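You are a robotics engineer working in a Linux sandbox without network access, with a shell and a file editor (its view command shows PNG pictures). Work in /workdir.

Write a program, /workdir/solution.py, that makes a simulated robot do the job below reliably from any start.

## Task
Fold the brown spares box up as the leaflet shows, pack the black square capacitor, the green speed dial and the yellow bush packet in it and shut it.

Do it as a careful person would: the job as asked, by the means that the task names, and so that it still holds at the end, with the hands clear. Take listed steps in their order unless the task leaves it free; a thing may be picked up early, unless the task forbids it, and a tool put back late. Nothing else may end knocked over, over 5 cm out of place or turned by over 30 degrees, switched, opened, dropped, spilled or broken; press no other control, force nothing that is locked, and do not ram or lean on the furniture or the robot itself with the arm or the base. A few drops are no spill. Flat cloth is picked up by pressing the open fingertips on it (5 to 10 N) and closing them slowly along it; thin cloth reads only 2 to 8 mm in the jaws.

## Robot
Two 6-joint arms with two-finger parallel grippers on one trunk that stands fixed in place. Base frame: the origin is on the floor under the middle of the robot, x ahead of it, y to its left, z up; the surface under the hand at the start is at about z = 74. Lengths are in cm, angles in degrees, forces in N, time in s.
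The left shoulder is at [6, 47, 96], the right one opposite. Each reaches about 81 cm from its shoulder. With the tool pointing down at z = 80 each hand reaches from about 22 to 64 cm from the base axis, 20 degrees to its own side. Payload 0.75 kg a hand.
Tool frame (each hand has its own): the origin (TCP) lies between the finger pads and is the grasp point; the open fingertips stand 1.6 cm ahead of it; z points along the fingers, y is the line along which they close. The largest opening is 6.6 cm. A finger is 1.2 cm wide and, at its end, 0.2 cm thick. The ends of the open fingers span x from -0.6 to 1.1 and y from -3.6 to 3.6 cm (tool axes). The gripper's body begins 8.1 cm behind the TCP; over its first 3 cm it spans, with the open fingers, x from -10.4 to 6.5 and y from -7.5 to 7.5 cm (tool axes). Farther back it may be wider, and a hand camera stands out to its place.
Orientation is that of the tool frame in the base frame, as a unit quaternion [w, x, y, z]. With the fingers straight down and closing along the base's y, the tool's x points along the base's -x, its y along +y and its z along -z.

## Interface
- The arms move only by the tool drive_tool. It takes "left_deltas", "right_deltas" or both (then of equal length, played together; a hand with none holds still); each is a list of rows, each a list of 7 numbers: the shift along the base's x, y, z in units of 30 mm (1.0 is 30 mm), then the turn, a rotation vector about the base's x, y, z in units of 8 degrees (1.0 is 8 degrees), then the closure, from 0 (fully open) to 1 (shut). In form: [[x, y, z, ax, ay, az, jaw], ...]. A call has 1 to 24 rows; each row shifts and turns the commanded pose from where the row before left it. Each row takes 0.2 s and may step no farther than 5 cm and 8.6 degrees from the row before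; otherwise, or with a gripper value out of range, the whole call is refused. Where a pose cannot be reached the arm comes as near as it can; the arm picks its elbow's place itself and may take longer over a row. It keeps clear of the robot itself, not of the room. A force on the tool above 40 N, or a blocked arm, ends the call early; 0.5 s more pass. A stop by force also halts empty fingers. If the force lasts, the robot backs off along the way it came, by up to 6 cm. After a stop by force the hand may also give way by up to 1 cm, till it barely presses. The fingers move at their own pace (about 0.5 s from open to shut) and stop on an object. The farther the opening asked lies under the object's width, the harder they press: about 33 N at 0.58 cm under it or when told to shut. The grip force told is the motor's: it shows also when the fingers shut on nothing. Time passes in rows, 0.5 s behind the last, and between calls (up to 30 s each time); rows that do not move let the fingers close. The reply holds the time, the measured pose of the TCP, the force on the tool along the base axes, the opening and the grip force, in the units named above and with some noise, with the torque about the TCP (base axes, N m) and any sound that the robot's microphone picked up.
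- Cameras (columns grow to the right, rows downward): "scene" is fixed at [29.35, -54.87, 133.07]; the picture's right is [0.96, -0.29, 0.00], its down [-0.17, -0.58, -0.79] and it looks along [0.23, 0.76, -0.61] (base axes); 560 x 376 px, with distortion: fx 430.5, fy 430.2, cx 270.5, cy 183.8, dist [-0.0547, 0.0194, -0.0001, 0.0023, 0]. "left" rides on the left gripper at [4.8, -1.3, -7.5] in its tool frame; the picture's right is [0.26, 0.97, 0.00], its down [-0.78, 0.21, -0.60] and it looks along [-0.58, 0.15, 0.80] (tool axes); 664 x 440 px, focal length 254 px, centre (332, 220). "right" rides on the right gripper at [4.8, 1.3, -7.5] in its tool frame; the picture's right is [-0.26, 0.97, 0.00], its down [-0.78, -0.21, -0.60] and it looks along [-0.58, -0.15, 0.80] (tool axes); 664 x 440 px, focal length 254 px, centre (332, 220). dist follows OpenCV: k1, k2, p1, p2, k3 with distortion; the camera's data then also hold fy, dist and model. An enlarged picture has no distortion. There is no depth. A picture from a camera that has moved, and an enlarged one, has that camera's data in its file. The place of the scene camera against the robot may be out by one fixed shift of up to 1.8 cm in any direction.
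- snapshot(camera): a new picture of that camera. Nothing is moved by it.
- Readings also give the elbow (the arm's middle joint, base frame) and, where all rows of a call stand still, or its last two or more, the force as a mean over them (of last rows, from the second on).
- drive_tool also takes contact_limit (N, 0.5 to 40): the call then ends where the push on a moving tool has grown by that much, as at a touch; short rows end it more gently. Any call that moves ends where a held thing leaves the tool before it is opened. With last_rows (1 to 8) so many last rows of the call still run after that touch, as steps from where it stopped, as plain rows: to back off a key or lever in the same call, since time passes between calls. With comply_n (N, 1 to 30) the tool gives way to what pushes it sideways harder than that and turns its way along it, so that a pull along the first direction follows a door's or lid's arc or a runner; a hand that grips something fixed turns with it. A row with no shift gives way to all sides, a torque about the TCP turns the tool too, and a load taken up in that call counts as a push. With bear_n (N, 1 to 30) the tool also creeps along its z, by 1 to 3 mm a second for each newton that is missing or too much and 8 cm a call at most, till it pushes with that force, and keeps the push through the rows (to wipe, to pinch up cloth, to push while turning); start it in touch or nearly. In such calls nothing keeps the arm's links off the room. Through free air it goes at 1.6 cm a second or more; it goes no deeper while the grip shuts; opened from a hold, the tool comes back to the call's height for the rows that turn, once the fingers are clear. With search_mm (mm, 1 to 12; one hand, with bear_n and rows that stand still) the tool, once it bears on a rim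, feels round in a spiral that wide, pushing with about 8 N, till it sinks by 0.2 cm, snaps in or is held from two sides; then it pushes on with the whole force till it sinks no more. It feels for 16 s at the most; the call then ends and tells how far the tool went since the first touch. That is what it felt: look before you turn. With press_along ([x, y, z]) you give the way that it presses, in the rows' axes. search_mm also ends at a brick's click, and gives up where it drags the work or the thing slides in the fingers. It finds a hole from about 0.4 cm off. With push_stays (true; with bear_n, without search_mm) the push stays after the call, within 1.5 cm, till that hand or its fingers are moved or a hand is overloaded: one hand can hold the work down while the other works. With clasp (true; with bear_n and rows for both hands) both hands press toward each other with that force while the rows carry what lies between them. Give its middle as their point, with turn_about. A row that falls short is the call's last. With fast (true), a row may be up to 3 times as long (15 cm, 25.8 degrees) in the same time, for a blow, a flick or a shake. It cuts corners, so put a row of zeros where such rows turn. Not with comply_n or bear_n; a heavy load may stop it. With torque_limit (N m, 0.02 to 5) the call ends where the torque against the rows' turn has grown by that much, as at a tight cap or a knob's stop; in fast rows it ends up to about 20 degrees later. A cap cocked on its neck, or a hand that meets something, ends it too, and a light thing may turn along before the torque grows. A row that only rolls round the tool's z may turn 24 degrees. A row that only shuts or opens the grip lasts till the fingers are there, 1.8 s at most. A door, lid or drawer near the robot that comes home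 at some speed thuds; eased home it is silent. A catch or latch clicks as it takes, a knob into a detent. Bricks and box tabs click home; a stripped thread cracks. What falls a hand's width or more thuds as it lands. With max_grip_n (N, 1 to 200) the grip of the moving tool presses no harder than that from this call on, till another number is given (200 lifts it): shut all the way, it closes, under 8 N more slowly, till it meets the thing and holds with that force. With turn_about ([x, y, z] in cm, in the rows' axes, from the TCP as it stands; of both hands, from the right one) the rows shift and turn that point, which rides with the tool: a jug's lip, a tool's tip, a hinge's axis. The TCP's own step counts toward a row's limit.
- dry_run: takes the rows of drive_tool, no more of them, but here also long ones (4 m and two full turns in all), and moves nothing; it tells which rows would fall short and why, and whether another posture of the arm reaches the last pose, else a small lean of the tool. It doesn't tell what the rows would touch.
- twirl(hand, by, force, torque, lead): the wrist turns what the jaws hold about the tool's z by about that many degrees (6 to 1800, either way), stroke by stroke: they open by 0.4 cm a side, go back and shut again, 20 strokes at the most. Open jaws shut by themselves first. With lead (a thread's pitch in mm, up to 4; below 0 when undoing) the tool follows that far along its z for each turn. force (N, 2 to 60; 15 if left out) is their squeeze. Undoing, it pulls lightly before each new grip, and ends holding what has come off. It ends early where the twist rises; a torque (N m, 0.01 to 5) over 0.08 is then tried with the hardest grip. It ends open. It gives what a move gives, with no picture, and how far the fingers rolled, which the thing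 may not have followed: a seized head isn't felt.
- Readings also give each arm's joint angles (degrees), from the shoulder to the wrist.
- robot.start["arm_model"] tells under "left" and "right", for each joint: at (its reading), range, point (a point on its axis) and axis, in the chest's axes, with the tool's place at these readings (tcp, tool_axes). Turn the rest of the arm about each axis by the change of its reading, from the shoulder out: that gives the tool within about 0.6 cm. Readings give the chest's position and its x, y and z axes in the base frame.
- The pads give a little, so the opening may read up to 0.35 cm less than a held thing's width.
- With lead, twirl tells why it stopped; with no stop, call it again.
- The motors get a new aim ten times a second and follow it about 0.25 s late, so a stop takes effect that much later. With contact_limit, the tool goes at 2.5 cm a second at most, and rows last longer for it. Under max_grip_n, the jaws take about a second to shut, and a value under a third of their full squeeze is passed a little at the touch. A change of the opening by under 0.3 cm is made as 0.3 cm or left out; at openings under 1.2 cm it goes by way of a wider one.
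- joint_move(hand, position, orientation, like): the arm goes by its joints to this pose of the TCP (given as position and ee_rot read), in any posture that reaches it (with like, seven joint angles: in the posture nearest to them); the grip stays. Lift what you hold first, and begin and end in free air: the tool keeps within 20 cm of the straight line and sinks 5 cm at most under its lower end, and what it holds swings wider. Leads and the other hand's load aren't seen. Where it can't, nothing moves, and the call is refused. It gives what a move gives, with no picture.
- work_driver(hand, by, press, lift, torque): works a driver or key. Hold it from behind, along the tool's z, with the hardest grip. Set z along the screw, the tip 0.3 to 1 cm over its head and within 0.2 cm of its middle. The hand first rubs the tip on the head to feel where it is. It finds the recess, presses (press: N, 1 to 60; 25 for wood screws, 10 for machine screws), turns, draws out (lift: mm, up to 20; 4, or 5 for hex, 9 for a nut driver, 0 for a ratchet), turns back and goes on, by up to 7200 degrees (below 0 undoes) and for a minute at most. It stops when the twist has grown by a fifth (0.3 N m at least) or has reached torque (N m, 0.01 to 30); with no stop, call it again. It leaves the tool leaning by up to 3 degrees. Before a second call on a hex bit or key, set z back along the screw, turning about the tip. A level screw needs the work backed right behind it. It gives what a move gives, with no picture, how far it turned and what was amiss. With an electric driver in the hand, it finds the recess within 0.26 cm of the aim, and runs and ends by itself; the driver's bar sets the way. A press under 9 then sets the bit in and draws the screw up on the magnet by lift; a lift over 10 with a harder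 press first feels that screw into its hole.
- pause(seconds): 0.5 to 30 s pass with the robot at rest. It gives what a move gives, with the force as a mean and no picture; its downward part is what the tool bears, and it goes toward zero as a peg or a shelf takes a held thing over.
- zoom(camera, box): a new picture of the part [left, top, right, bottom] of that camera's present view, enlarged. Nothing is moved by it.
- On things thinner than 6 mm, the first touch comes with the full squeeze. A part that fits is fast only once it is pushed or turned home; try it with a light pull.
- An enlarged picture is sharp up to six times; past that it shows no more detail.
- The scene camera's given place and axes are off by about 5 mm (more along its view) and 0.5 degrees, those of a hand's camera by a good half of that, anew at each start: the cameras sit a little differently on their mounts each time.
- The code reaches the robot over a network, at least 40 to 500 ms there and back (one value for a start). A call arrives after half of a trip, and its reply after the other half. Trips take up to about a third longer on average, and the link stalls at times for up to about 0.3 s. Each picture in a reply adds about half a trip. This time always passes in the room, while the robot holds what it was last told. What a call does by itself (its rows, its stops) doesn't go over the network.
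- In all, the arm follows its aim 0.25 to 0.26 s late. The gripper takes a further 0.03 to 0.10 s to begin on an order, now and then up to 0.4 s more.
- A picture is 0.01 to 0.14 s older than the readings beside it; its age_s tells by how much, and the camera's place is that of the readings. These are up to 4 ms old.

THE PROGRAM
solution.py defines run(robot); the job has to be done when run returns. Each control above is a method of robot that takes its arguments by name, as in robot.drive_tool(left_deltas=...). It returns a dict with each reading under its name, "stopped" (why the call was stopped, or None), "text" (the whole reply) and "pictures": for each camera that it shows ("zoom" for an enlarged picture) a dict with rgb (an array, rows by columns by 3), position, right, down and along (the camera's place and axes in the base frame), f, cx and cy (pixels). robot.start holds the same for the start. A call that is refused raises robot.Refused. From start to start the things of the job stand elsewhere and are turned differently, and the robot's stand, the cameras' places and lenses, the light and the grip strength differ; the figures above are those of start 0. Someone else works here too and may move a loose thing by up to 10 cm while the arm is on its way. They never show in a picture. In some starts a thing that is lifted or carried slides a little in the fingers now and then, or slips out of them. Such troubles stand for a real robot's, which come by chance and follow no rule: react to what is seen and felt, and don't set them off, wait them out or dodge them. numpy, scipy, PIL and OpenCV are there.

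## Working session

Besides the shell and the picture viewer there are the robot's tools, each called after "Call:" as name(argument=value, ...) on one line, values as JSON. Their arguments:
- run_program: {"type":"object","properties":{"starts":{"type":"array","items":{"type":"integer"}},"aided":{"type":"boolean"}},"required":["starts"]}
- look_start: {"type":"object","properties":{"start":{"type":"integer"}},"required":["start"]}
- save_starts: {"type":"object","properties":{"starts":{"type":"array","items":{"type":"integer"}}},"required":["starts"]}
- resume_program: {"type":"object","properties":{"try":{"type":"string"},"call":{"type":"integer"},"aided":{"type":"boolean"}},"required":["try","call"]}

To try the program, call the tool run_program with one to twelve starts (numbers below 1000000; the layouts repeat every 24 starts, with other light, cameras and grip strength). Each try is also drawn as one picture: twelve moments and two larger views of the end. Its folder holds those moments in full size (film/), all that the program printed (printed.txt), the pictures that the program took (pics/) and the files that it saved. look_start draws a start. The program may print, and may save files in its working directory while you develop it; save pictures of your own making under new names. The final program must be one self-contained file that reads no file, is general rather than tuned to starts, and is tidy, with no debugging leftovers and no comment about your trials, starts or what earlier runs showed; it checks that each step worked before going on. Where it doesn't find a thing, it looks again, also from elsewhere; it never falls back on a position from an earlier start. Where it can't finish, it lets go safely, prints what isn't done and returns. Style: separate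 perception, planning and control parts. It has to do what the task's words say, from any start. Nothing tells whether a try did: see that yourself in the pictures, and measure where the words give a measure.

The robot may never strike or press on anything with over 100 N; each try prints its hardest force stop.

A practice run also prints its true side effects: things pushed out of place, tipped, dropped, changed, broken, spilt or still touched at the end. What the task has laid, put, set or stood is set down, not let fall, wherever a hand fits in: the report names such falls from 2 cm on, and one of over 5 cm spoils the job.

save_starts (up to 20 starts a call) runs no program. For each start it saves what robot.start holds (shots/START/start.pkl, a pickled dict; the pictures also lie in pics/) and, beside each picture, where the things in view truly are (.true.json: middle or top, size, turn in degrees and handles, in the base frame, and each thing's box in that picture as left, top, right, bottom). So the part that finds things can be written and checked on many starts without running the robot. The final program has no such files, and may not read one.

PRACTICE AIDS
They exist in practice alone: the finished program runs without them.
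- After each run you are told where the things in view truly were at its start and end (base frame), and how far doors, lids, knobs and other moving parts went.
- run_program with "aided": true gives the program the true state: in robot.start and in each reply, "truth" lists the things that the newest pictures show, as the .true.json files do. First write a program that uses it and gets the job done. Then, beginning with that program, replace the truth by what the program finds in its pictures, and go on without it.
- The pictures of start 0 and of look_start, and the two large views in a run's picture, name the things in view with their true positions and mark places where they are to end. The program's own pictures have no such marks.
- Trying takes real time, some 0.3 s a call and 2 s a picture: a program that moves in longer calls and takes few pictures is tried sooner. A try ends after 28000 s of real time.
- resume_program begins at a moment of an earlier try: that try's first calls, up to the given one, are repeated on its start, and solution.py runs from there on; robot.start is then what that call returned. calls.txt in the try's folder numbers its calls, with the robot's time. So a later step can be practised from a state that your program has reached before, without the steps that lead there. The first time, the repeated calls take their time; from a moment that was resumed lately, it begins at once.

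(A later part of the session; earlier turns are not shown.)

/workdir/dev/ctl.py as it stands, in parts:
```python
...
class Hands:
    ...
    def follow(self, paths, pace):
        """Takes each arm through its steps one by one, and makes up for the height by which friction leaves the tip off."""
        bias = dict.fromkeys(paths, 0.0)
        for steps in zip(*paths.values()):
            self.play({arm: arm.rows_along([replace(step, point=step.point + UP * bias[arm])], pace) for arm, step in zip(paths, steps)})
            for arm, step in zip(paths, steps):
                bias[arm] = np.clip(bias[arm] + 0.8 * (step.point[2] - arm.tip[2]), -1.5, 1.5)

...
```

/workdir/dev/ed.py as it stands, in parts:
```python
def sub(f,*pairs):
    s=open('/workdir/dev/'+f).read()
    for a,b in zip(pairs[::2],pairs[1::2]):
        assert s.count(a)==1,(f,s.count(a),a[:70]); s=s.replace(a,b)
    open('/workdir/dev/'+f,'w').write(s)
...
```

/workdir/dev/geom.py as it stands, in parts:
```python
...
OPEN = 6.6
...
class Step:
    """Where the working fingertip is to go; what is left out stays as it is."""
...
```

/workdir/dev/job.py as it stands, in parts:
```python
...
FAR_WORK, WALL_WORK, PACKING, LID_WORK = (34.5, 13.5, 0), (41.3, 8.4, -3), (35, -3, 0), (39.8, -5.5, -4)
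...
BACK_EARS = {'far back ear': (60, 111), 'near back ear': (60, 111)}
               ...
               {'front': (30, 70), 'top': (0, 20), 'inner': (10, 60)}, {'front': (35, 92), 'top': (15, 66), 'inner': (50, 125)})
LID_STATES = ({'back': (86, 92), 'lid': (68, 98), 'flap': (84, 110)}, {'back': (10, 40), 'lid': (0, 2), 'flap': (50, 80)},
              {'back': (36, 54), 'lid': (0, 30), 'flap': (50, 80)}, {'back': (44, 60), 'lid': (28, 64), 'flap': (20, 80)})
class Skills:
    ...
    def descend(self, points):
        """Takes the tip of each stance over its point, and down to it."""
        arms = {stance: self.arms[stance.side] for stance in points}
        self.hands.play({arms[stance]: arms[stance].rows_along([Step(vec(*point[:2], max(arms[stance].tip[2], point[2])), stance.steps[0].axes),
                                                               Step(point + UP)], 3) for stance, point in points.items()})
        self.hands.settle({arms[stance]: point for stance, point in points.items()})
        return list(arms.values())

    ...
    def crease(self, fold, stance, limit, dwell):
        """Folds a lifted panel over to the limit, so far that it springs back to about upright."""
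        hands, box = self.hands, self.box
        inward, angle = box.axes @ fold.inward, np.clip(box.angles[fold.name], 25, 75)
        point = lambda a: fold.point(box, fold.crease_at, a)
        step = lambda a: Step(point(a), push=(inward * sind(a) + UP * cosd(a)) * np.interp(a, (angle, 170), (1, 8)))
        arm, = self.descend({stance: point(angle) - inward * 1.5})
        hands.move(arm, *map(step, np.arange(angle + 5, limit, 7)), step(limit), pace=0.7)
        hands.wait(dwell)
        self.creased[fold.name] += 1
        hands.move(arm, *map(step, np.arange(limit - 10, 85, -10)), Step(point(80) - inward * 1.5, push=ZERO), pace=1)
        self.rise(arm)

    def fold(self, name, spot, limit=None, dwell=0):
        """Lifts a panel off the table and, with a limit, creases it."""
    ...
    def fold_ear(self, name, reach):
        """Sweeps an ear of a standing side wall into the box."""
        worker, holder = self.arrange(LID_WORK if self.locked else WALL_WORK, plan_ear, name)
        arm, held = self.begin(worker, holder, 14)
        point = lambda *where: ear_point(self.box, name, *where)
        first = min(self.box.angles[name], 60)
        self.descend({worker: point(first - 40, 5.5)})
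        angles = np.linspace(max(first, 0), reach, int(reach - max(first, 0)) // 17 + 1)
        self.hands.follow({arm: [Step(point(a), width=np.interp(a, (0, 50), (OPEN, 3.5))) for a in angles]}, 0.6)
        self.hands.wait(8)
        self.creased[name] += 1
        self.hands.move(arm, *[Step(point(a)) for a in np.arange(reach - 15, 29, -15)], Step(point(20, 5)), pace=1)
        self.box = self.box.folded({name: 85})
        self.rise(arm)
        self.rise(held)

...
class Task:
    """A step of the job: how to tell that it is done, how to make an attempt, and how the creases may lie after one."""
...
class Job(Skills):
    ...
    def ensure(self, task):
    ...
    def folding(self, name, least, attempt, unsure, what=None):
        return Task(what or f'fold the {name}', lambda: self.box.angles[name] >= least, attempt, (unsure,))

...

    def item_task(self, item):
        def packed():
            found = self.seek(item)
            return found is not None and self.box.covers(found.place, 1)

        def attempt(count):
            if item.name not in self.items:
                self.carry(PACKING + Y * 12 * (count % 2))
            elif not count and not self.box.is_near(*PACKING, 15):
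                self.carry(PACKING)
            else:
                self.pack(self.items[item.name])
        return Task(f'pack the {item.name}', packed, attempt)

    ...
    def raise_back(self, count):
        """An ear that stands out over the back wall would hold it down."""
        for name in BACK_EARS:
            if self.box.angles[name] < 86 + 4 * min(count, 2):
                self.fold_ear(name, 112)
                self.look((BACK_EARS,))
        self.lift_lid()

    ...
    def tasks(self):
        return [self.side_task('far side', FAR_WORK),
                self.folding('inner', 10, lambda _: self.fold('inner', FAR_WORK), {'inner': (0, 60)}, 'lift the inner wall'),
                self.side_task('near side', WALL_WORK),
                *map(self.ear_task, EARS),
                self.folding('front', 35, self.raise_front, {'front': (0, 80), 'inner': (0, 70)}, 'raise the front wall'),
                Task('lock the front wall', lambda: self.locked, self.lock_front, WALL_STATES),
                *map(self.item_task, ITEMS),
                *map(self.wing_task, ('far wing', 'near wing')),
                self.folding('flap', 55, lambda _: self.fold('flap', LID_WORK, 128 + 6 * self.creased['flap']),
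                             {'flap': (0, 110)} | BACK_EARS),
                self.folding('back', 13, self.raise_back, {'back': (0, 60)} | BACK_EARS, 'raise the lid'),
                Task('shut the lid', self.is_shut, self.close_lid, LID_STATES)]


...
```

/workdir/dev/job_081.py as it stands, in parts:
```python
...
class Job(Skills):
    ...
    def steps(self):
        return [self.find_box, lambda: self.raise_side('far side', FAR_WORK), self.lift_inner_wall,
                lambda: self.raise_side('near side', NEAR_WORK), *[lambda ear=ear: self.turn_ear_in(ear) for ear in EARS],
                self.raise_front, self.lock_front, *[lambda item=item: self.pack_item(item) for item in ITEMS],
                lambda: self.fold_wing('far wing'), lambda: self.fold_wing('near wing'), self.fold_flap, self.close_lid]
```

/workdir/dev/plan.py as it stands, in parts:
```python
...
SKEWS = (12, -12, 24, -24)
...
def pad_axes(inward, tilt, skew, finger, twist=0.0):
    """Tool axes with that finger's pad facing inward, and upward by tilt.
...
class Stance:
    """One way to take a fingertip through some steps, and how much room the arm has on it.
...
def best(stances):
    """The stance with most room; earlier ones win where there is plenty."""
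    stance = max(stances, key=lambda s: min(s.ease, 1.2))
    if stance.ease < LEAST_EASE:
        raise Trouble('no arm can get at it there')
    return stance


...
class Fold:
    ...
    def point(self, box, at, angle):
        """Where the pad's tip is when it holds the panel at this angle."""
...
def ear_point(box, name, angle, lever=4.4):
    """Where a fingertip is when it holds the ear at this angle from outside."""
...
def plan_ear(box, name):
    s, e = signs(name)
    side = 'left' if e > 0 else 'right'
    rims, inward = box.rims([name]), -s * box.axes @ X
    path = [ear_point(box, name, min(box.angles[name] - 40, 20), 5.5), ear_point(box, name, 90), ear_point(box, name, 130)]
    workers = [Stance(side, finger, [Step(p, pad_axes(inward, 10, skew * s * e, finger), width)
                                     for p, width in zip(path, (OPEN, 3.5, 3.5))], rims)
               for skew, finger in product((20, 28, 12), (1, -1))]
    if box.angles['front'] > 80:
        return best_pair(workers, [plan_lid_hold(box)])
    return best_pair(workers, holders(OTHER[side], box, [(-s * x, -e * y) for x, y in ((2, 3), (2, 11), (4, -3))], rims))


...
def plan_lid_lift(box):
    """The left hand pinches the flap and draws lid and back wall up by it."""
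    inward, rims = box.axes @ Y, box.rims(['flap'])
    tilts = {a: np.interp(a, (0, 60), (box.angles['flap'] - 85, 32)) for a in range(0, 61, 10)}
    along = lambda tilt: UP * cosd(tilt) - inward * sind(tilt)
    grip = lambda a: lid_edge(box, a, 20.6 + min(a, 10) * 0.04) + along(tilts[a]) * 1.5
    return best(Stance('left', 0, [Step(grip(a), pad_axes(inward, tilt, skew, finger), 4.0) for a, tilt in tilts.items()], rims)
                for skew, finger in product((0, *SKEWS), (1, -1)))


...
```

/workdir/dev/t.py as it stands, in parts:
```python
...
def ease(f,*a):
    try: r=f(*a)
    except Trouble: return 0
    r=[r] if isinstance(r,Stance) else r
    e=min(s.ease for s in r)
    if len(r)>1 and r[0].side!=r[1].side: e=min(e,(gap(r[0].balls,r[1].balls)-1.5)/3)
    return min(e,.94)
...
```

```bash
cd /workdir; sed -n 1,385p dev/see.py
```

```text
import cv2
from copy import copy
from scipy.ndimage import gaussian_filter1d, uniform_filter1d
from scipy.optimize import minimize
from plan import *

# ---------------------------------------------------------------- perception

NAMES = list(PANELS)
HUE_STEP = 0.075        # log(green / red) of card over that of wood


def _lineage(name):
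    return [name] + _lineage(PANELS[name][0]) if name else []


def _edge_samples():
    """Points along the cuts, creases and slots of the flat blank: panel, place, direction.

    The foot of each ear is left out, since the slots in the base look like it."""
    lines = [(0, vec(s * 2.9, -7.36), vec(s * 6.1, -7.36)) for s in (1, -1)]
    for index, name in reversed(list(enumerate(NAMES))):
        outline = np.array(PANELS[name][3], float)
        edges = [(index, a, b) for a, b in zip(outline, np.roll(outline, -1, 0))]
        lines += edges[:-1] if 'ear' in name.split() else edges
    panels, places, directions = [], np.zeros((0, 2)), []
    for index, a, b in lines:
        count = int(np.linalg.norm(b - a) / 0.8)
        children = [np.float32(panel[3]) for panel in PANELS.values() if panel[0] == NAMES[index]]
        for place in a + np.outer(np.arange(count) + 0.5, b - a) / max(count, 1):
            if all(cv2.pointPolygonTest(child, tuple(place), True) < -0.05 for child in children):
                panels.append(index)
                directions.append([*unit(b - a), 0])
                places = np.vstack([places, place])
    return np.array(panels), np.c_[places, np.full(len(places), CARD / 2)], np.array(directions)


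EDGE_PANEL, EDGE_PLACE, EDGE_DIRECTION = _edge_samples()
EDGE_MOVED_BY = np.array([[crease in _lineage(name) for crease in CREASES] for name in NAMES])[EDGE_PANEL]


def _half_planes(outline):
    hull = cv2.convexHull(np.float32(outline))[:, 0].astype(float)
    along = np.roll(hull, -1, 0) - hull
    outward = along[:, ::-1] * (1, -1) / np.linalg.norm(along, axis=1)[:, None]
    return outward, (outward * hull).sum(1)


PANEL_BOUNDS = [_half_planes(panel[3]) for panel in PANELS.values()]


class Shape:
    """The box's edges, faces and creases in the base frame."""

    def __init__(self, box):
        poses = panel_poses(box.angles).values()
        self.turns = np.array([box.axes @ R for R, _ in poses])
        self.shifts = np.array([box.at(*t) for _, t in poses])
        self.points = np.einsum('nij,nj->ni', self.turns[EDGE_PANEL], EDGE_PLACE) + self.shifts[EDGE_PANEL]
        self.directions = np.einsum('nij,nj->ni', self.turns[EDGE_PANEL], EDGE_DIRECTION)
        placed = list(zip(PANELS.values(), self.turns, self.shifts))
        self.faces = [np.c_[panel[3], np.full(len(panel[3]), CARD / 2)] @ R.T + t for panel, R, t in placed]
        self.pivots = np.array([R @ vec(*panel[1], CARD / 2) + t for panel, R, t in placed[1:]])
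        self.hinges = np.array([R @ panel[2] for panel, R, _ in placed[1:]])

    def faces_between(self, eye, point):
        """The faces that have the eye on one side and the point on the other."""
        return [face for face, R in zip(self.faces, self.turns) if ((eye - face[0]) @ R[:, 2]) * ((point - face[0]) @ R[:, 2]) < 0]

    def hidden_from(self, eye):
        """Which edge points lie behind another panel."""
        hidden = np.zeros(len(self.points), bool)
        for index, (R, t, (outward, bound)) in enumerate(zip(self.turns, self.shifts, PANEL_BOUNDS)):
            start, ends = (eye - t) @ R - UP * CARD / 2, (self.points - t) @ R - UP * CARD / 2
            behind = (ends[:, 2] * np.sign(start[2]) < -0.1) & (EDGE_PANEL != index)
            hits = start + (ends[behind] - start) * (start[2] / (start[2] - ends[behind, 2]))[:, None]
            hidden[behind] |= (hits[:, :2] @ outward.T < bound + 0.1).all(1)
        return hidden


def finger_hulls(width):
    """Convex pieces that enclose the fingers, in the tool frame."""
    sections = ((2.0, 0.9, 0.5), (-3.0, 2.7, 2.3)), ((-2.4, 2.7, 5.5), (-5.0, 3.2, 6.0))
    return [np.array([(0.25 + a * half, s * (width / 2 + y), z) for z, half, back in piece for a in (1, -1) for y in (-0.3, back)])
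            for piece in sections for s in (1, -1)]


def disc(size):
    return cv2.getStructuringElement(cv2.MORPH_ELLIPSE, (size, size))


def blob_areas(mask):
    """For each set pixel the area of the blob that it belongs to."""
    _, blobs, stats, _ = cv2.connectedComponentsWithStats(mask)
    return stats[blobs, cv2.CC_STAT_AREA] * mask


class View:
    """A hand camera's picture, and where it is believed to have been taken from."""

    def __init__(self, picture, arm, mount):
        self.side, self.joints, self.rgb = arm.side, arm.joints, picture['rgb']
        self.focal, self.middle = picture['f'], vec(picture['cx'], picture['cy'])
        (read_at, read_axes), (position, axes) = forward(arm.side, arm.joints - arm.error), forward(arm.side, arm.joints)
        spin = axes @ read_axes.T
        self.eye = position + spin @ (picture['position'] - read_at) + axes @ mount[:3]
        self.axes = rotation(axes @ mount[3:]) @ spin @ frame(picture['along'], picture['down'])
        logs = np.log(self.rgb.astype(np.float32) + 6)
        self.light, self.hue = logs.mean(2), logs[..., 1] - logs[..., 0]
        smooth = cv2.GaussianBlur(logs, (0, 0), 1.2)
        self.green, self.blue = smooth[..., 1] - smooth[..., 0], smooth[..., 2] - smooth[..., 1]
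        self.brown = (self.blue < -0.14) & (self.light > 4.2)
        self.shade = smooth.mean(2) - (np.median(self.light[self.brown]) if self.brown.any() else 4.8)
        fingers = np.zeros(self.light.shape, np.uint8)
        for hull in finger_hulls(arm.opening):
            cv2.fillConvexPoly(fingers, cv2.convexHull(np.int32(self.project(hull @ axes.T + position)[0])), 1)
        grey = (self.green + self.blue > -0.38) & (self.green < 0.25)
        self.black = cv2.morphologyEx(np.uint8((self.shade < -0.55) & (grey | (fingers > 0))), cv2.MORPH_OPEN, disc(3))
        _, blobs = cv2.connectedComponents(self.black)
        from_outside = np.isin(blobs, np.r_[blobs[-1], blobs[:, 0], blobs[:, -1]]) * self.black
        self.masks = {}
        self.fingers = cv2.dilate(from_outside & cv2.dilate(fingers, disc(15)), disc(7))
        self.clear = np.float32(1 - cv2.dilate(cv2.morphologyEx(self.black, cv2.MORPH_CLOSE, disc(11)), disc(5)))
        self.clear[[0, -1]] = self.clear[:, [0, -1]] = 0

    def moved(self, change):
        """The same picture, taken to be from a place shifted and turned by this much."""
        other = copy(self)
        other.eye, other.axes = self.eye + change[:3], rotation(change[3:]) @ self.axes
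        return other

    def hue_counts(self):
        return np.histogram(cv2.GaussianBlur(self.hue, (0, 0), 2)[self.brown], 100, (-0.5, 0))[0]

    def tell_card(self, card_hue):
        """How much each pixel looks like card: 1 for card, 0 for anything else, a half where it is too dark to say."""
        self.card_hue = card_hue
        hue = cv2.GaussianBlur(self.hue, (0, 0), 1.0) - card_hue
        card = np.interp(hue / HUE_STEP, (-0.85, -0.25, 0.6, 1.2), (0, 1, 1, 0)) * np.interp(self.blue, (-0.7, -0.55, -0.14, -0.08), (0, 1, 1, 0))
        lit = np.interp(self.shade, (-0.9, -0.45), (0, 1)) * self.clear
        self.card = np.float32(0.5 + (card - 0.5) * lit)

    def project(self, points):
        """Pixels, and pixels per centimetre there."""
        local = (points - self.eye) @ self.axes
        scale = self.focal / np.maximum(local[..., 2], 0.5)
        return self.middle + local[..., :2] * scale[..., None], scale

    @staticmethod
    def sample(image, pixels, outside=0.0):
        grid = np.float32(pixels).reshape(len(pixels), -1, 2)
        return cv2.remap(image, grid, None, cv2.INTER_LINEAR, borderValue=outside).reshape(pixels.shape[:-1])

    def coloured(self, colour):
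        if colour not in self.masks:
            self.masks[colour] = self.pixels_of(colour)
        return self.masks[colour]

    def pixels_of(self, colour):
        """The pixels of this colour, judged against the browns of table and card, with their shaded borders."""
        brown = np.median(self.blue[self.brown])
        if colour == 'green':
            return np.float32(self.green > self.card_hue / 2 + 0.17) * (cv2.dilate(np.uint8(self.green > 0.3), disc(9)) > 0)
        if colour == 'yellow':
            core = (self.blue < brown - 0.3) & (self.green > self.card_hue - 0.06) | (self.blue < brown - 0.5)
        else:
            grey = self.green + self.blue > 0.6 * (self.card_hue + brown)
            paper = blob_areas(cv2.morphologyEx(np.uint8(grey & (self.shade > -0.45)), cv2.MORPH_OPEN, disc(9))) > 6000
            core = (grey & (self.shade < 0.2) | (self.black > 0)) & (cv2.dilate(np.uint8(paper | (self.green > 0.25)), disc(9)) == 0)
        core = np.uint8(core & (self.fingers == 0))
        darker = lambda size, by: (self.shade < cv2.morphologyEx(self.shade, cv2.MORPH_CLOSE, np.ones((size, size))).clip(None, -0.1) - by) \
            & (self.fingers == 0) & (self.green < 0.25)
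        flanks = darker(71, 0.7)
        for _ in range(16 if colour == 'black' else 0):
            core |= cv2.dilate(core, disc(5)) & flanks
        return np.float32(core | cv2.dilate(core, disc(5)) & darker(25, 0.35))

    def silhouette(self, faces):
        mask = np.zeros(self.light.shape, np.float32)
        for face in faces:
            cv2.fillPoly(mask, [np.int32(self.project(face)[0] * 8)], 1, shift=3)
        return mask


class Sight:
    """The edge points of a shape that a view shows, with the direction across each in the picture."""

    def __init__(self, view, shape, chosen=True):
        self.view, self.shape = view, shape
        pixels, scale = view.project(shape.points)
        along = view.project(shape.points + shape.directions * 0.1)[0] - pixels
        length = np.linalg.norm(along, axis=1) + 1e-9
        shown = (view.sample(view.clear, pixels) > 0.99) & ~shape.hidden_from(view.eye) & (length > 0.02 * scale) & (scale < 60)
        shown &= chosen
        self.index = np.flatnonzero(shown)
        self.pixels, self.scale = pixels[shown], scale[shown]
        self.along = (along / length[:, None])[shown]
        self.across = self.along[:, ::-1] * (1, -1)
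        self.weight = np.minimum(length / (0.1 * scale), 1)[shown]
        self.mask = view.silhouette(shape.faces)

    def profiles(self, image, offsets, outside=0.0):
        """The image across each edge, at these offsets in centimetres."""
        steps = offsets[:, None, None] * self.across[:, None, None] + vec(-0.3, -0.1, 0.1, 0.3)[:, None] * self.along[:, None, None]
        return self.view.sample(image, self.pixels[:, None, None] + steps * self.scale[:, None, None, None], outside).mean(2)

    def polarity(self):
        """1 or -1 for points of the outline, by the side on which the box is; 0 for inner edges."""
        step = self.profiles(self.mask, vec(-0.7, -0.35, 0.35, 0.7)) @ vec(0.5, 0.5, -0.5, -0.5)
        return np.where(abs(step) > 0.7, np.sign(step), 0)

    def outline_strength(self, reach):
        """Where, within reach of each outline point, card gives way to something else."""
        offsets = np.arange(-reach - 0.8, reach + 0.81, 0.1)
        card = uniform_filter1d(self.profiles(self.view.card, offsets, 0.5), 7, axis=1)
        return offsets[8:-8], (card[:, 4:-12] - card[:, 12:-4]) * self.polarity()[:, None]

    def edge_strength(self, reach):
        """Steps in hue or light, and dark lines, within reach of each edge point; about 1 for a plain edge."""
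        offsets = np.arange(-reach - 0.48, reach + 0.49, 0.06)
        light, hue = (self.profiles(image, offsets) for image in (self.view.light, self.view.hue))
        slope = lambda profile: gaussian_filter1d(profile, 2.0, order=1, axis=1) * 7
        line = np.maximum(gaussian_filter1d(light - light.mean(), 3.0, order=2, axis=1), 0) * 35
        strength = np.sqrt((slope(hue) / HUE_STEP) ** 2 + (slope(light) / 0.3) ** 2 + (line / 0.2) ** 2)
        return offsets[8:-8], (strength * (self.profiles(self.view.clear, offsets).min(1) > 0.99)[:, None])[:, 8:-8]

    def matches(self, reach):
        """By how much each edge point is off across its edge, and how sure that is."""
        offsets, strength = self.outline_strength(reach) if reach > 0.6 else self.edge_strength(reach)
        peaks = np.zeros_like(strength)
        peaks[:, 1:-1] = strength[:, 1:-1] * ((strength[:, 1:-1] >= strength[:, 2:]) & (strength[:, 1:-1] >= strength[:, :-2]))
        best = (np.minimum(peaks, 1.5) * np.exp(-(offsets / reach) ** 2)).argmax(1)
        return offsets[best], np.clip(peaks[np.arange(len(best)), best] * 2 - 0.5, 0, 1) * self.weight

    def slopes(self, origin):
        """How each edge point moves across its edge with the box's x, y, yaw and creases, and with the camera's pose."""
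        shape, view = self.shape, self.view
        points = shape.points[self.index]
        local = (points - view.eye) @ view.axes
        normal = np.c_[self.across, -(self.across * local[:, :2]).sum(1) / local[:, 2]] @ view.axes.T
        swings = np.einsum('ijk,ik->ij', np.cross(shape.hinges, points[:, None] - shape.pivots), normal) * EDGE_MOVED_BY[self.index]
        by_box = np.c_[normal[:, :2], np.radians(np.cross(points - origin, normal)[:, 2]), np.radians(swings)]
        return by_box, -np.c_[normal, np.cross(points - view.eye, normal)]

    def agreement(self):
        """How well the picture bears the shape out: by its edges, and by the card within its outline."""
        edges = (np.minimum(self.edge_strength(0.15)[1].max(1), 1) - 0.45) @ self.weight if len(self.index) else 0.0
        scale = self.view.project(self.shape.shifts[0])[1]
        return edges + 0.5 * ((self.view.card - 0.5) * self.mask).sum() / max(scale, 6) ** 2

    def outline_found(self):
        """How many points of the outline the picture shows where they should be, and how many it could show."""
        if not len(self.index):
            return vec(0, 0)
        weight = self.weight * abs(self.polarity())
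        found = (self.outline_strength(0.25)[1].max(1) > 0.3) | (self.edge_strength(0.15)[1].max(1) > 0.8)
        return vec(found @ weight, weight.sum())


def search(views, box, reach, spread):
    """The box, moved within reach (cm) and spread (degrees) to where its outline covers most card."""
    cell, half = 0.4, int((38 + reach) / 0.4)
    grid = (np.indices((2 * half + 1,) * 2).transpose(2, 1, 0) - half) * cell + box.origin[:2]
    cards = []
    for view in views:
        pixels, scale = view.project(np.dstack([grid, np.full(grid.shape[:2], TABLE_Z)]))
        cards.append(np.float32((view.sample(view.card, pixels, 0.5) - 0.5) * np.minimum(scale / 5, 1)))
    best = (-np.inf,)
    for yaw in box.yaw + np.arange(-spread, spread + 1, 2.5):
        faces, scores = Shape(Box(*box.origin[:2], yaw, box.angles)).faces, 0
        for view, card in zip(views, cards):
            mask = np.zeros((191, 191), np.float32)
            for face in faces:
                shadow = view.eye + (face - view.eye) * (view.eye[2] - TABLE_Z) / np.maximum(view.eye[2] - face[:, 2:], 2)
                cv2.fillPoly(mask, [np.int32(((shadow - box.origin)[:, :2] / cell + 95) * 8)], 1, shift=3)
            scores = scores + cv2.matchTemplate(card, mask - cv2.GaussianBlur(mask, (0, 0), 7) * 0.85, cv2.TM_CCORR)
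        _, score, _, place = cv2.minMaxLoc(scores)
        best = max(best, (score, *(box.origin[:2] + (vec(*place) - (half - 95)) * cell), yaw))
    return Box(*best[1:], box.angles)


COARSE, FINE = (2, 1.5, 1, 0.8), (0.5, 0.5, 0.3, 0.3)
VIEW_DOUBT = vec(0.25, 0.25, 0.25, 0.007, 0.007, 0.007)


class Fit:
    """The box and the cameras' poses, adjusted within their doubts till the edges match the pictures."""

    def __init__(self, views, box, doubts, reaches, view_doubt=VIEW_DOUBT):
        start, count = np.r_[box.origin[:2], box.yaw, [box.angles[name] for name in CREASES]], 3 + len(CREASES)
        prior = 1 / np.r_[doubts, np.tile(view_doubt, len(views))] ** 2
        change = np.zeros(len(prior))
        self.box, self.views, self.information = box, views, np.zeros((len(prior),) * 2)
        for reach in reaches:
            shape, blocks = Shape(self.box), []
            for k, view in enumerate(self.views):
                sight = Sight(view, shape)
                if len(sight.index):
                    slopes = np.zeros((len(sight.index), len(prior)))
                    slopes[:, :count], slopes[:, count + 6 * k:count + 6 * k + 6] = sight.slopes(self.box.origin)
                    blocks.append((slopes, *sight.matches(reach)))
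            if not blocks:
                break
            slopes, offsets, sure = map(np.concatenate, zip(*blocks))
            step = np.zeros(len(prior))
            for _ in range(4):
                weights = sure / (1 + ((offsets - slopes @ step) / (0.35 * reach)) ** 2) ** 2 / 0.3 ** 2
                self.information = slopes.T @ (slopes * weights[:, None])
                step = np.linalg.solve(self.information + np.diag(prior), slopes.T @ (weights * offsets) - prior * change)
            change += step
            values = start + change[:count]
            self.box = Box(*values[:3], dict(zip(CREASES, values[3:])))
            self.views = [view.moved(own) for view, own in zip(views, change[count:].reshape(-1, 6))]
        found, self.shown = sum(Sight(view, Shape(self.box)).outline_found() for view in self.views)
        self.quality = found / (self.shown + 5)


def scan(views, box, name, options):
    """The box with that one of the optional angles, at this crease and beyond it, which the pictures bear out best."""
    chosen = EDGE_MOVED_BY[:, CREASES.index(name)]
    boxes = [box.folded(angles) for angles in options]
    return max(boxes, key=lambda box: sum(Sight(view, shape, chosen).agreement() for shape in [Shape(box)] for view in views))


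def rescan(views, box, unsure):
    """Tries the unsure creases through their ranges."""
    span = lambda name, step: np.arange(unsure[name][0], unsure[name][1] + 1, step)
    for outer, beyond in (('front', 'inner'), ('back', 'lid')):
        if outer in unsure and beyond in unsure:
            box = scan(views, box, outer, [{outer: a, beyond: b} for a in span(outer, 5.0) for b in span(beyond, 7.0)])
    for name in sorted(unsure, key=CREASES.index):
        box = scan(views, box, name, [{name: angle} for angle in span(name, 3.0)])
    return box


def doubts_of(box, shift, spin, bend):
    """Doubts of the box's x, y, yaw and creases; a crease that has never been bent is flat."""
    return np.r_[shift, shift, spin, [bend if abs(box.angles[name]) > 3 and name != 'top' else min(bend, 0.7) for name in CREASES]]


class Patch:
    """The part of a view round a spot on the table: which pixels have an item's colour, which may hide it,
    and how much of its setting is the brown of table or card."""

    def __init__(self, view, item, shape):
        middle, scale = view.project(item.place + UP)
        self.view, self.zoom, self.corner = view, 8 / scale, middle - 7 * scale
        grid = np.indices((112, 112)).transpose(2, 1, 0) / self.zoom + self.corner
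        self.coloured = cv2.morphologyEx(view.sample(view.coloured(item.colour), grid), cv2.MORPH_CLOSE, disc(13))
        screen = np.maximum(view.silhouette(shape.faces_between(view.eye, item.place + UP)), view.fingers)
        self.shown = np.maximum(1 - view.sample(screen, grid, 1.0), self.coloured)
        ring = cv2.circle(np.zeros((112, 112), np.uint8), (56, 56), 34, 1, 12) > 0
        self.setting = view.sample(np.float32(view.blue < np.median(view.blue[view.brown]) * 0.6), grid)[ring].mean()

    def overlap(self, item):
        """The area that the item's outline shares with its colour, and the area that the two cover together."""
        mask = np.zeros((224, 224), np.uint8)
        for part in item.parts():
            pixels = (self.view.project(part)[0] - self.corner) * self.zoom * 2 + 0.5
            cv2.fillConvexPoly(mask, cv2.convexHull(np.int32(pixels * 8)), 255, shift=3)
        mask = cv2.resize(mask, (112, 112), interpolation=cv2.INTER_AREA)
        counted, mask = self.shown * (cv2.dilate(mask, np.ones((17, 17))) > 0), mask / 255
        return vec((np.minimum(mask, self.coloured) * counted).sum(), (np.maximum(mask, self.coloured) * counted).sum())


def ridge_strength(view, item):
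    """How plain the long edges of the item's top are in the picture."""
    top, across = item.parts()[0][:4], turn(UP, item.yaw) @ Y
    points = np.vstack([np.linspace(top[0], top[1], 12)[2:-2], np.linspace(top[2], top[3], 12)[2:-2]])
    pixels = view.project(points[:, None] + np.linspace(-0.3, 0.3, 5)[:, None] * across)[0]
    profiles = view.sample(view.light, pixels).reshape(2, -1, 5).mean(1)
    return np.abs(np.diff(profiles)).sum() * (view.sample(view.coloured(item.colour), pixels).mean() > 0.5)


def fit_item(views, item, shape):
    """The item, shifted and turned till its outline matches its colour in the pictures, and how well it then does."""
    patches = [Patch(view, item, shape) for view in views]
    posed = lambda v: replace(item, place=item.place + vec(v[0], v[1], 0), yaw=v[2] * 30)

    def mismatch(v):
        shared, covered = sum(patch.overlap(posed(v)) for patch in patches)
        return -shared / (covered + 60)

    def improved(v):
        return minimize(mismatch, v, method='Nelder-Mead', options={'initial_simplex': v + 0.5 * np.eye(4, 3), 'xatol': 0.03, 'fatol': 0.002}).x
```

```bash
cd /workdir; sed -n 385,500p dev/see.py; grep -h "flap=" runs/08[5-7]*/log.txt | grep "^L" | grep -o "flap=[0-9]*\(([+-][0-9]*)\)\?" | sort | uniq -c | sort -k2 | awk '{printf "%s x%s; ", $2,$1}'
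```

```text
        return minimize(mismatch, v, method='Nelder-Mead', options={'initial_simplex': v + 0.5 * np.eye(4, 3), 'xatol': 0.03, 'fatol': 0.002}).x

    v = improved(vec(0, 0, item.yaw / 30))
    v = improved(min((vec(v[0], v[1], yaw) for yaw in np.arange(0, 6, 0.5)), key=mismatch))
    if item.foot:
        v = min((vec(v[0], v[1], yaw) for yaw in np.arange(0, 6, 0.2)),
                key=lambda v: mismatch(v) - 0.1 * np.mean([ridge_strength(view, posed(v)) for view in views]))
    return -mismatch(v) * min(1, max(patch.setting for patch in patches) / 0.7), posed(v)


def find_item(views, item, box, middle, reach):
    """The item where the pictures show it within reach of a spot, or None."""
    cells = np.arange(-reach, reach + 0.1, 0.5)
    grid = np.stack(np.meshgrid(cells, cells, [1.0]), -1)[:, :, 0] + vec(*middle[:2], TABLE_Z)
    votes = np.zeros(grid.shape[:2], np.float32)
    for view in views:
        mask = np.uint8(view.sample(view.coloured(item.colour), view.project(grid)[0]) > 0.5)
        mask = cv2.morphologyEx(cv2.morphologyEx(mask, cv2.MORPH_CLOSE, disc(3)), cv2.MORPH_OPEN, disc(3))
        votes += mask * (blob_areas(mask) < 240)
    peaks, (x, y, _) = cv2.GaussianBlur(votes, (0, 0), 3), grid.transpose(2, 0, 1)
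    peaks *= (peaks == cv2.dilate(peaks, disc(11))) & (x > PLATFORM_X + 7) & (y > WORK_Y[0] - 6) & (y < WORK_Y[1])
    spots = [grid.reshape(-1, 3)[k] - UP for k in np.argsort(-peaks, axis=None)[:6] if peaks.flat[k] > 0.2]
    guesses = [replace(item, place=spot + UP * CARD * box.covers(spot)) for spot in spots] + [item] * (item.place is not None)
    fits = [fit_item(views, guess, Shape(box)) for guess in guesses]
    match, found = max(fits, key=lambda fit: fit[0], default=(0, None))
    if 0.4 < match < 0.66 and not item.foot:
        match, found = max((match, found), fit_item(views, found.tipped(), Shape(box)), key=lambda fit: fit[0])
    return found if match > 0.58 else None


class Eyes:
    """Keeps track of the box through the hand cameras."""

    def __init__(self, robot, arms):
        self.robot, self.arms = robot, arms
        self.mounts = {side: np.zeros(6) for side in arms}
        self.hues = {side: np.zeros(100) for side in arms}

    def take(self, side):
        """A new view. The card's hue is found from the pair of peaks that wood and card make among all hues seen."""
        view = View(self.robot.snapshot(camera=side)['pictures'][side], self.arms[side], self.mounts[side])
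        self.hues[side] += view.hue_counts()
        counts = gaussian_filter1d(self.hues[side], 2)
        view.tell_card(-0.5 + 0.005 * ((counts[15:] * counts[:-15]).argmax() + 15.5))
        return view

    @staticmethod
    def resect(view, box, reach, spread):
        """Where the camera was, if the box lies as believed."""
        seen = search([view], box, reach, spread)
        spin = box.axes @ seen.axes.T
        moved = view.moved(np.r_[box.at(*seen.local(view.eye)) - view.eye, rotvec(spin)])
        return Fit([moved], box, doubts_of(box, 0.01, 0.01, 0.01), COARSE + COARSE[2:] + FINE, vec(2, 2, 2, 0.1, 0.1, 0.1))

    def discover(self, views, guess):
        """The flat blank, roughly, from cameras that are not calibrated yet; None if no view shows it."""
        boxes = [search([view], guess, 22, 60) for view in views]
        found = [box for view, box in zip(views, boxes) if self.resect(view, box, 2, 2.5).quality > 0.65]
        return Box(*np.mean([(*box.origin[:2], box.yaw) for box in found], 0)) if found else None

    def calibrate(self, views, box):
        """Finds each arm's joint errors and camera mount from views of the flat blank; None if too few show it."""
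        spread = np.r_[np.radians([0.7, 0.7, 0.7, 2, 2, 2]), [0.3] * 3, np.radians([0.4] * 3)]
        prior, noise = np.diag(1 / np.r_[spread, spread, 3, 3, 0.2] ** 2), np.diag(vec(0.15, 0.15, 0.15, 0.004, 0.004, 0.004) ** 2)
        cases = []
        for view in views:
            fit = self.resect(view, box, 7, 10)
            if fit.quality > 0.65 and fit.shown > 25:
                _, tool, axes, pivots = chain(view.side, view.joints)
                slopes, first = np.zeros((6, 27)), 12 * list(self.arms).index(view.side)
                slopes[:, first:first + 6] = np.vstack([np.cross(axes, view.eye - pivots).T, axes.T])
                slopes[:, first + 6:first + 12] = np.kron(np.eye(2), tool)
                slopes[:2, 24:26], slopes[:, 26] = -np.eye(2), -np.r_[np.cross(UP, view.eye - box.origin), UP]
                error = np.r_[fit.views[0].eye - view.eye, rotvec(fit.views[0].axes @ view.axes.T)]
                weight = np.linalg.inv(np.linalg.inv(fit.information[-6:, -6:] + 1e-3 * np.eye(6)) + noise)
                cases.append((slopes, weight, error, view.side))
        if min(sum(case[3] == side for case in cases) for side in self.arms) < 3:
            return None
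        trust = np.ones(len(cases))
        for _ in range(6):
            x = np.linalg.solve(prior + sum(t * J.T @ W @ J for t, (J, W, _, _) in zip(trust, cases)),
                                sum(t * J.T @ W @ e for t, (J, W, e, _) in zip(trust, cases)))
            trust = [1 / (1 + (e - J @ x) @ W @ (e - J @ x) / 15) for J, W, e, _ in cases]
        for side, own in zip(self.arms, x[:24].reshape(2, 12)):
            self.arms[side].correct(np.degrees(own[:6]))
            self.mounts[side] = self.mounts[side] + own[6:]
        return Box(*(box.origin[:2] + x[24:26]), box.yaw + np.degrees(x[26]))

    def track(self, views, box, guesses):
        """The box as it is now. Each guess gives the range of angles of the creases that may have been bent."""
        fits, sides = [], {name: (60, 100) for name in SIDES if box.angles[name] > 50}
        for reach, spread in ((4, 10), (15, 40)):
            for unsure in guesses:
                angles = box.angles | {name: (low + high) / 2 for name, (low, high) in unsure.items() if not low <= box.angles[name] <= high}
                found = search(views, box.folded(angles), reach, spread)
                fit = Fit(views, found, doubts_of(found, 2, 5, 4), COARSE[1:] + FINE[:2])
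                found = rescan(fit.views, fit.box.folded(angles), sides | unsure)
                fits.append(Fit(views, found, doubts_of(found, 1, 2, 3), FINE))
            best = max(fits, key=lambda fit: fit.quality)
            if best.quality > 0.8:
                break
        return best

    def confirm(self, views, box, unsure):
        """The box as views from close by show it, if it is still about where it was."""
        found, doubts = box.folded({name: max(box.angles[name], 25) for name in unsure}), doubts_of(box, 0.7, 2.5, 1.5)
        if unsure:
            doubts[[3 + CREASES.index(name) for name in unsure]] = 15
            fit = Fit(views, found, doubts, COARSE[1:] + FINE)
            views, found = fit.views, rescan(fit.views, fit.box, unsure)
        fit = Fit(views, found, doubts_of(found, 0.5, 1.5, 1.5), FINE if unsure else COARSE[2:] + FINE)
        fit.box = fit.box.folded({name: angle for name, angle in box.angles.items() if name not in unsure})
        return fit
flap=0 x4; flap=1 x1; flap=37(+10) x1; flap=53(+11) x2; flap=53(+12) x1; flap=53(+17) x1; flap=53(+20) x1; flap=54(+10) x1; flap=54(+11) x1; flap=54(+12) x2; flap=54(+13) x2; flap=54(+46) x1; flap=64(+3) x1; flap=65 x1; flap=65(+10) x1; flap=65(+4) x1; flap=65(+5) x1; flap=66 x4; flap=66(+4) x1; flap=66(+5) x3; flap=66(+6) x2; flap=66(+7) x1; flap=67 x5; flap=67(+10) x1; flap=67(+4) x1; flap=68 x3; flap=68(+4) x2; flap=68(+5) x1; flap=68(+6) x1; flap=68(+7) x1; flap=68(+8) x1; flap=69 x7; flap=70 x4; flap=70(-4) x2; flap=70(-5) x1; flap=71 x1; flap=71(+10) x3; flap=71(+37) x1; flap=71(+6) x5; flap=71(-24) x1; flap=72 x3; flap=72(+6) x1; flap=74(+4) x1; flap=85 x5; flap=85(+10) x1; flap=85(+11) x3; flap=85(+12) x1; flap=85(+14) x2; flap=85(+4) x1; flap=85(+5) x6; flap=85(+7) x1; flap=85(+8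) x2; flap=85(+9) x1; flap=86 x11; flap=86(+13) x2; flap=86(+4) x1; flap=86(+6) x1; flap=86(+7) x2; 
```

```bash
cd /workdir/dev; cat t.py; cat t12.py; grep -n "def fingertip" -A8 geom.py; grep -h "ffe=-" ../runs/08[5-7]*/log.txt | grep -o "ffe=-[0-9]*\(([+-][0-9]*)\)\?" | sort | uniq -c | awk '{printf "%s x%s; ", $2,$1}'; echo; grep -c "> drag" ../runs/08[5-7]*/log.txt | awk -F: '{printf "%s ", $2}'
```

```text
from plan import *
import time,sys
T=dict(front=90,top=79,inner=100); S={'near side':89,'far side':89}; E={k:90 for k in CREASES if 'ear' in k.split()}
def ease(f,*a):
    try: r=f(*a)
    except Trouble: return 0
    r=[r] if isinstance(r,Stance) else r
    e=min(s.ease for s in r)
    if len(r)>1 and r[0].side!=r[1].side: e=min(e,(gap(r[0].balls,r[1].balls)-1.5)/3)
    return min(e,.94)
def grid(title,xs,ys,tests,yaw=0):
    print(title,*[t[0] for t in tests],sep=',')
    for y in ys: print(str(y).rjust(3),' | '.join(f'{x}: '+''.join('%.0f'%(10*ease(f,Box(x,y,yaw,A),*a)) for _,A,f,*a in tests) for x in xs),flush=True)
if __name__=='__main__':
    S2={'near side':86,'far side':86,'inner':30}; W=S2|E|{'front':50}
    for yaw in map(int,sys.argv[1:]): grid('P2 yaw%d'%yaw,(35,37,39,41,43,45),(-2,1,4,7,10),[('near',{'far side':87,'inner':30},plan_fold,FOLDS['near side'],150)]+[(k,S2,plan_ear,k) for k in E]+[('pull',S2|E,plan_pull),('nudge n',W,plan_nudge,'near side',93),('f',W,plan_nudge,'far side',93),('roll',W,plan_roll)],yaw)
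from t import *
A=T|S|E|{'far wing':96,'near wing':96}
F=FOLDS['flap']
for yaw in (-7,-2,2): grid('yaw%d'%yaw,(38.5,40,42),(-6,-4,-2),[(str(t),A,plan_fold,replace(F,tilts=(t,)),128) for t in (10,14,18,25)],yaw)
from dbg import desc
for t in (10,14,18): print([desc(s) for s in plan_fold(Box(40.6,-4,-2,A),replace(F,tilts=(t,)),128)])
212:def fingertip(finger, width):
213-    """The tip of one pad (finger 1 or -1), or the point between the two (0), in the tool frame."""
214-    return vec(0.25, finger * width / 2, 1.6)
215-
216-
217-def gripper_balls(side, width):
218-    """The gripper, but for its fingertips, as balls (x, y, z, radius) in the tool frame."""
219-    balls = [(0.1, s * (width / 2 + 0.7 * r), z, r) for s in (1, -1) for z, r in ((-4, 1.2), (-7, 1.8))]
220-    balls += [(-0.3, y, -9.8, 2.2) for y in (-5.5, -2.75, 0, 2.75, 5.5)]
ffe=-10 x3; ffe=-11 x6; ffe=-11(+23) x13; ffe=-12 x2; ffe=-12(+3) x1; ffe=-12(+5) x6; ffe=-12(+6) x2; ffe=-12(-3) x3; ffe=-12(-4) x2; ffe=-12(-5) x5; ffe=-12(-6) x7; ffe=-13 x6; ffe=-13(+22) x14; ffe=-13(+4) x3; ffe=-13(+7) x14; ffe=-13(-5) x19; ffe=-14(+3) x1; ffe=-14(-10) x3; ffe=-14(-9) x9; ffe=-15 x3; ffe=-15(+6) x7; ffe=-16 x1; ffe=-16(-4) x1; ffe=-17(+4) x7; ffe=-17(+5) x1; ffe=-2 x2; ffe=-2(-3) x1; ffe=-22 x2; ffe=-4 x1; ffe=-5 x1; ffe=-8(+3) x1; 
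3 2 2 2 2 2 3 3 1 2 2 2 3 3 16 8 15 5 7 5 1 3 3 4 3 2 4 3 6 3 7 2 3 3 7 3 
```

```bash
cd /workdir/dev; cat > t14.py <<'E'
from t import *
from dbg import desc
for a in (-5,-15,-25,-40):
    A={'near side':86,'far side':86,'inner':30,'far front ear':a,'near front ear':-13,'far back ear':-13,'near back ear':-13}
    print(a)
    for yaw in (-6,-3,0,3):
        print(' yaw',yaw,' | '.join(f'y{y}: '+''.join('%.0f'%(10*ease(plan_ear,Box(x,y,yaw,A),'far front ear')) for x in (37,38,39,40,41,42,43,44,45)) for y in (4,6,8,10,12)),flush=True)
E
time python t14.py
```

```text
-5
 yaw -6 y4: 999988888 | y6: 999888887 | y8: 988888874 | y10: 888888630 | y12: 888875000
 yaw -3 y4: 999888887 | y6: 998888873 | y8: 888888630 | y10: 888874000 | y12: 888630000
 yaw 0 y4: 998888862 | y6: 888887500 | y8: 888874000 | y10: 888630000 | y12: 874000000
 yaw 3 y4: 888887400 | y6: 888863000 | y8: 887500000 | y10: 874000000 | y12: 500000000
-15
 yaw -6 y4: 999888888 | y6: 998888875 | y8: 888888740 | y10: 888876200 | y12: 888740000
 yaw -3 y4: 998888874 | y6: 888888630 | y8: 888875000 | y10: 888740000 | y12: 875000000
 yaw 0 y4: 988888500 | y6: 888875000 | y8: 888730000 | y10: 875000000 | y12: 630000000
 yaw 3 y4: 888874000 | y6: 888630000 | y8: 875000000 | y10: 630000000 | y12: 000000000
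-25
 yaw -6 y4: 998888875 | y6: 888888740 | y8: 888887300 | y10: 888750000 | y12: 886300000
 yaw -3 y4: 988888740 | y6: 888886300 | y8: 888750000 | y10: 886300000 | y12: 740000000
 yaw 0 y4: 888885200 | y6: 888740000 | y8: 886300000 | y10: 740000000 | y12: 200000000
 yaw 3 y4: 888740000 | y6: 886300000 | y8: 740000000 | y10: 300000000 | y12: 000000000
-40
 yaw -6 y4: 888888740 | y6: 888887300 | y8: 888750000 | y10: 886300000 | y12: 740000000
 yaw -3 y4: 888886300 | y6: 888750000 | y8: 887300000 | y10: 750000000 | y12: 200000000
 yaw 0 y4: 888750000 | y6: 887300000 | y8: 750000000 | y10: 300000000 | y12: 000000000
 yaw 3 y4: 887300000 | y6: 750000000 | y8: 300000000 | y10: 000000000 | y12: 000000000
real	2m39.188s
user	2m37.727s
sys	0m0.108s
```

```bash
cd /workdir/dev; for f in job plan see geom ctl; do cp $f.py ${f}_090.py; done; cat ed.py; python - <<'E'
from ed import *
sub('plan.py',"""    path = [ear_point(box, name, min(box.angles[name] - 40, 20), 5.5), ear_point(box, name, 90), ear_point(box, name, 130)]
    workers = [Stance(side, finger, [Step(p, pad_axes(inward, 10, skew * s * e, finger), width)
                                     for p, width in zip(path, (OPEN, 3.5, 3.5))], rims)
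               for skew, finger in product((20, 28, 12), (1, -1))]
""","""    first = min(box.angles[name], 60)
    path = [ear_point(box, name, first - 40, 5.5), *(ear_point(box, name, angle) for angle in (max(first, 0), 90, 130))]
    workers = [Stance(side, finger, [Step(p, pad_axes(inward, tilt, skew * s * e, finger), width)
                                     for p, tilt, width in zip(path, (first_tilt, 10, 10, 10), (OPEN, OPEN if first < 50 else 3.5, 3.5, 3.5))], rims)
               for first_tilt, skew, finger in product((10, 0), (20, 28, 12), (1, -1))]
""")
E
sed -i 's/(-5,-15,-25,-40)/(-15,-40)/; s/(-6,-3,0,3)/(-3,2)/; s/(37,38,39,40,41,42,43,44,45)/(39,40,41,42,43,44,45)/; s/(4,6,8,10,12)/(6,8,10,12)/' t14.py; time python t14.py
```

```text
def sub(f,*pairs):
    s=open('/workdir/dev/'+f).read()
    for a,b in zip(pairs[::2],pairs[1::2]):
        assert s.count(a)==1,(f,s.count(a),a[:70]); s=s.replace(a,b)
    open('/workdir/dev/'+f,'w').write(s)
def between(f,a,b,new):
    """replace from a up to (not including) b; b None = to the end"""
    s=open('/workdir/dev/'+f).read(); assert s.count(a)==1,(f,s.count(a),a); i=s.index(a); j=s.index(b,i+1) if b else len(s)
    open('/workdir/dev/'+f,'w').write(s[:i]+new+s[j:])
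-15
 yaw -3 y6: 9888888 | y8: 8888875 | y10: 8887500 | y12: 8750000
 yaw 2 y6: 8888863 | y8: 8887500 | y10: 8862000 | y12: 6000000
-40
 yaw -3 y6: 8888863 | y8: 8887400 | y10: 8752000 | y12: 6300000
 yaw 2 y6: 8875000 | y8: 8630000 | y10: 4000000 | y12: 0000000
real	0m27.483s
user	0m26.896s
sys	0m0.081s
```

```bash
cd /workdir/dev; python - <<'E'
from ed import *
sub('plan.py',"""    first = min(box.angles[name], 60)
    path = [ear_point(box, name, first - 40, 5.5), *(ear_point(box, name, angle) for angle in (max(first, 0), 90, 130))]
    workers = [Stance(side, finger, [Step(p, pad_axes(inward, tilt, skew * s * e, finger), width)
                                     for p, tilt, width in zip(path, (first_tilt, 10, 10, 10), (OPEN, OPEN if first < 50 else 3.5, 3.5, 3.5))], rims)
               for first_tilt, skew, finger in product((10, 0), (20, 28, 12), (1, -1))]
""","""    behind = np.interp(box.angles[name], (-48, -32, -15, 60), (-70, -55, -55, 20))
    path = [ear_point(box, name, behind, 5.5), *(ear_point(box, name, angle) for angle in (max(behind, 0), 90, 130))]
    workers = [Stance(side, finger, [Step(p, pad_axes(inward, tilt, skew * s * e, finger), width)
                                     for p, tilt, width in zip(path, (first_tilt, 10, 10, 10), (OPEN, OPEN, 3.5, 3.5))], rims)
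               for first_tilt, skew, finger in product((10, 0, -7), (20, 28, 12), (1, -1))]
""",
"""    tilts = {a: np.interp(a, (0, 60), (box.angles['flap'] - 85, 32)) for a in range(0, 61, 10)}
""","""    tilts = {a: np.interp(a, (0, 60), (-13, 32)) for a in range(0, 61, 10)}
""",
"""    return best(Stance('left', 0, [Step(grip(a), pad_axes(inward, tilt, skew, finger), 4.0) for a, tilt in tilts.items()], rims)
                for skew, finger in product((0, *SKEWS), (1, -1)))
""","""    return best(Stance('left', 0, [Step(grip(a), pad_axes(inward, tilt, skew, finger), 4.0 if a else OPEN) for a, tilt in tilts.items()], rims)
                for skew, finger in product((0, *SKEWS), (1, -1)))
""")
sub('job.py',"""        first = min(self.box.angles[name], 60)
        self.descend({worker: point(first - 40, 5.5)})
        angles = np.linspace(max(first, 0), reach, int(reach - max(first, 0)) // 17 + 1)
        self.hands.follow({arm: [Step(point(a), width=np.interp(a, (0, 50), (OPEN, 3.5))) for a in angles]}, 0.6)
""","""        first = np.clip(self.box.angles[name], 0, 60)
        self.descend({worker: worker.steps[0].point})
        angles = np.linspace(first, reach, int(reach - first) // 17 + 1)
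        self.hands.follow({arm: [Step(point(a), worker.steps[-1].axes, np.interp(a, (0, 50), (OPEN, 3.5))) for a in angles]}, 0.6)
""",
"""        for name in BACK_EARS:
            if self.box.angles[name] < 86""","""        self.ensure(self.flap_task())
        for name in BACK_EARS:
            if self.box.angles[name] < 86""",
"""                self.folding('flap', 55, lambda _: self.fold('flap', LID_WORK, 128 + 6 * self.creased['flap']),
                             {'flap': (0, 110)} | BACK_EARS),
                self.folding('back', 13, self.raise_back, {'back': (0, 60)} | BACK_EARS, 'raise the lid'),
""","""                self.flap_task(),
                Task('raise the lid', lambda: self.box.angles['back'] >= 13, self.raise_back, RAISED_STATES),
""",
"""    def item_task(self, item):
""","""    def flap_task(self):
        return self.folding('flap', 55, lambda _: self.fold('flap', LID_WORK, 128 + 5 * min(self.creased['flap'], 2)),
                            {'flap': (0, 90)} | BACK_EARS)

    def item_task(self, item):
""",
"""LID_STATES = (""","""RAISED_STATES = ({'back': (0, 60), 'flap': (20, 90)} | BACK_EARS,)
LID_STATES = (""",
"""np.clip(box.angles[fold.name], 25, 75)""","""np.clip(box.angles[fold.name], 25, 50)""")
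E
grep -n "class Step" -A10 geom.py; time python t14.py; grep -h -A3 "> lift_lid" ../runs/087*/log.txt | grep "^L" | cut -c1-150
```

```text
203:class Step:
204-    """Where the working fingertip is to go; what is left out stays as it is."""
205-    point: np.ndarray = None
206-    axes: np.ndarray = None
207-    width: float = None
208-    push: np.ndarray = None
209-    rows: int = 1
210-
211-
212-def fingertip(finger, width):
213-    """The tip of one pad (finger 1 or -1), or the point between the two (0), in the tool frame."""
-15
 yaw -3 y6: 9888888 | y8: 8888875 | y10: 8887500 | y12: 8750000
 yaw 2 y6: 8888874 | y8: 8888500 | y10: 8862000 | y12: 6000000
-40
 yaw -3 y6: 9888888 | y8: 8888875 | y10: 8887500 | y12: 8750000
 yaw 2 y6: 8888874 | y8: 8888500 | y10: 8862000 | y12: 6000000
L 1341s c889 q0.95/218 (41.1,-3.8,-2) front=90(+6) inner=98(-4) back=23 nbe=87 fbe=87 
L 1353s c805 q0.96/219 (41.8,-3.1,-2) inner=98(-4) back=22 nbe=88 fbe=91 fw=97(+8) 
L 1557s c870 q0.95/243 (41.9,-3.3,0) front=90(+8) back=23 flap=72(+6) ns=91(+5) nbe=89 fbe=92(+3) fw=97(+9) 
L 1804s c1243 q0.90/210 (39.5,-4.4,-4) back=22 nbe=90 fbe=92(+3) 
L 1567s c967 q0.95/219 (41.8,-3.7,-1) back=23 flap=68(+4) nbe=89 fbe=92(+3) 
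L 1589s c940 q0.92/210 (40.0,-4.9,-7) front=90(+6) back=23 ns=91(+9) nbe=90 nw=96(+5) fbe=95 fw=97(+9) 
L 1602s c866 q0.93/222 (41.6,-4.0,0) front=90(+7) inner=99(-6) back=22 ns=91(+4) nbe=89 fbe=90 fw=97(+8) 
L 1523s c865 q0.93/220 (41.6,-3.4,-1) inner=99(-4) back=22 flap=67(+4) ns=91(+5) nbe=88(+4) fbe=90 fw=97(+8) 
L 1625s c990 q0.96/230 (41.9,-2.6,-3) inner=100(-5) back=22 flap=66(+5) ns=91(+5) nbe=89(+7) fbe=91 fw=96(+10) MISS
L 1625s c925 q0.96/229 (41.0,-3.5,-1) back=23 nbe=89 nw=96(+6) fbe=90(-3) fw=95(+12) MISS
L 1626s c925 q0.92/227 (41.4,-3.4,-3) back=22 nbe=89(+6) fbe=92 
real	0m26.936s
user	0m26.745s
sys	0m0.080s
```

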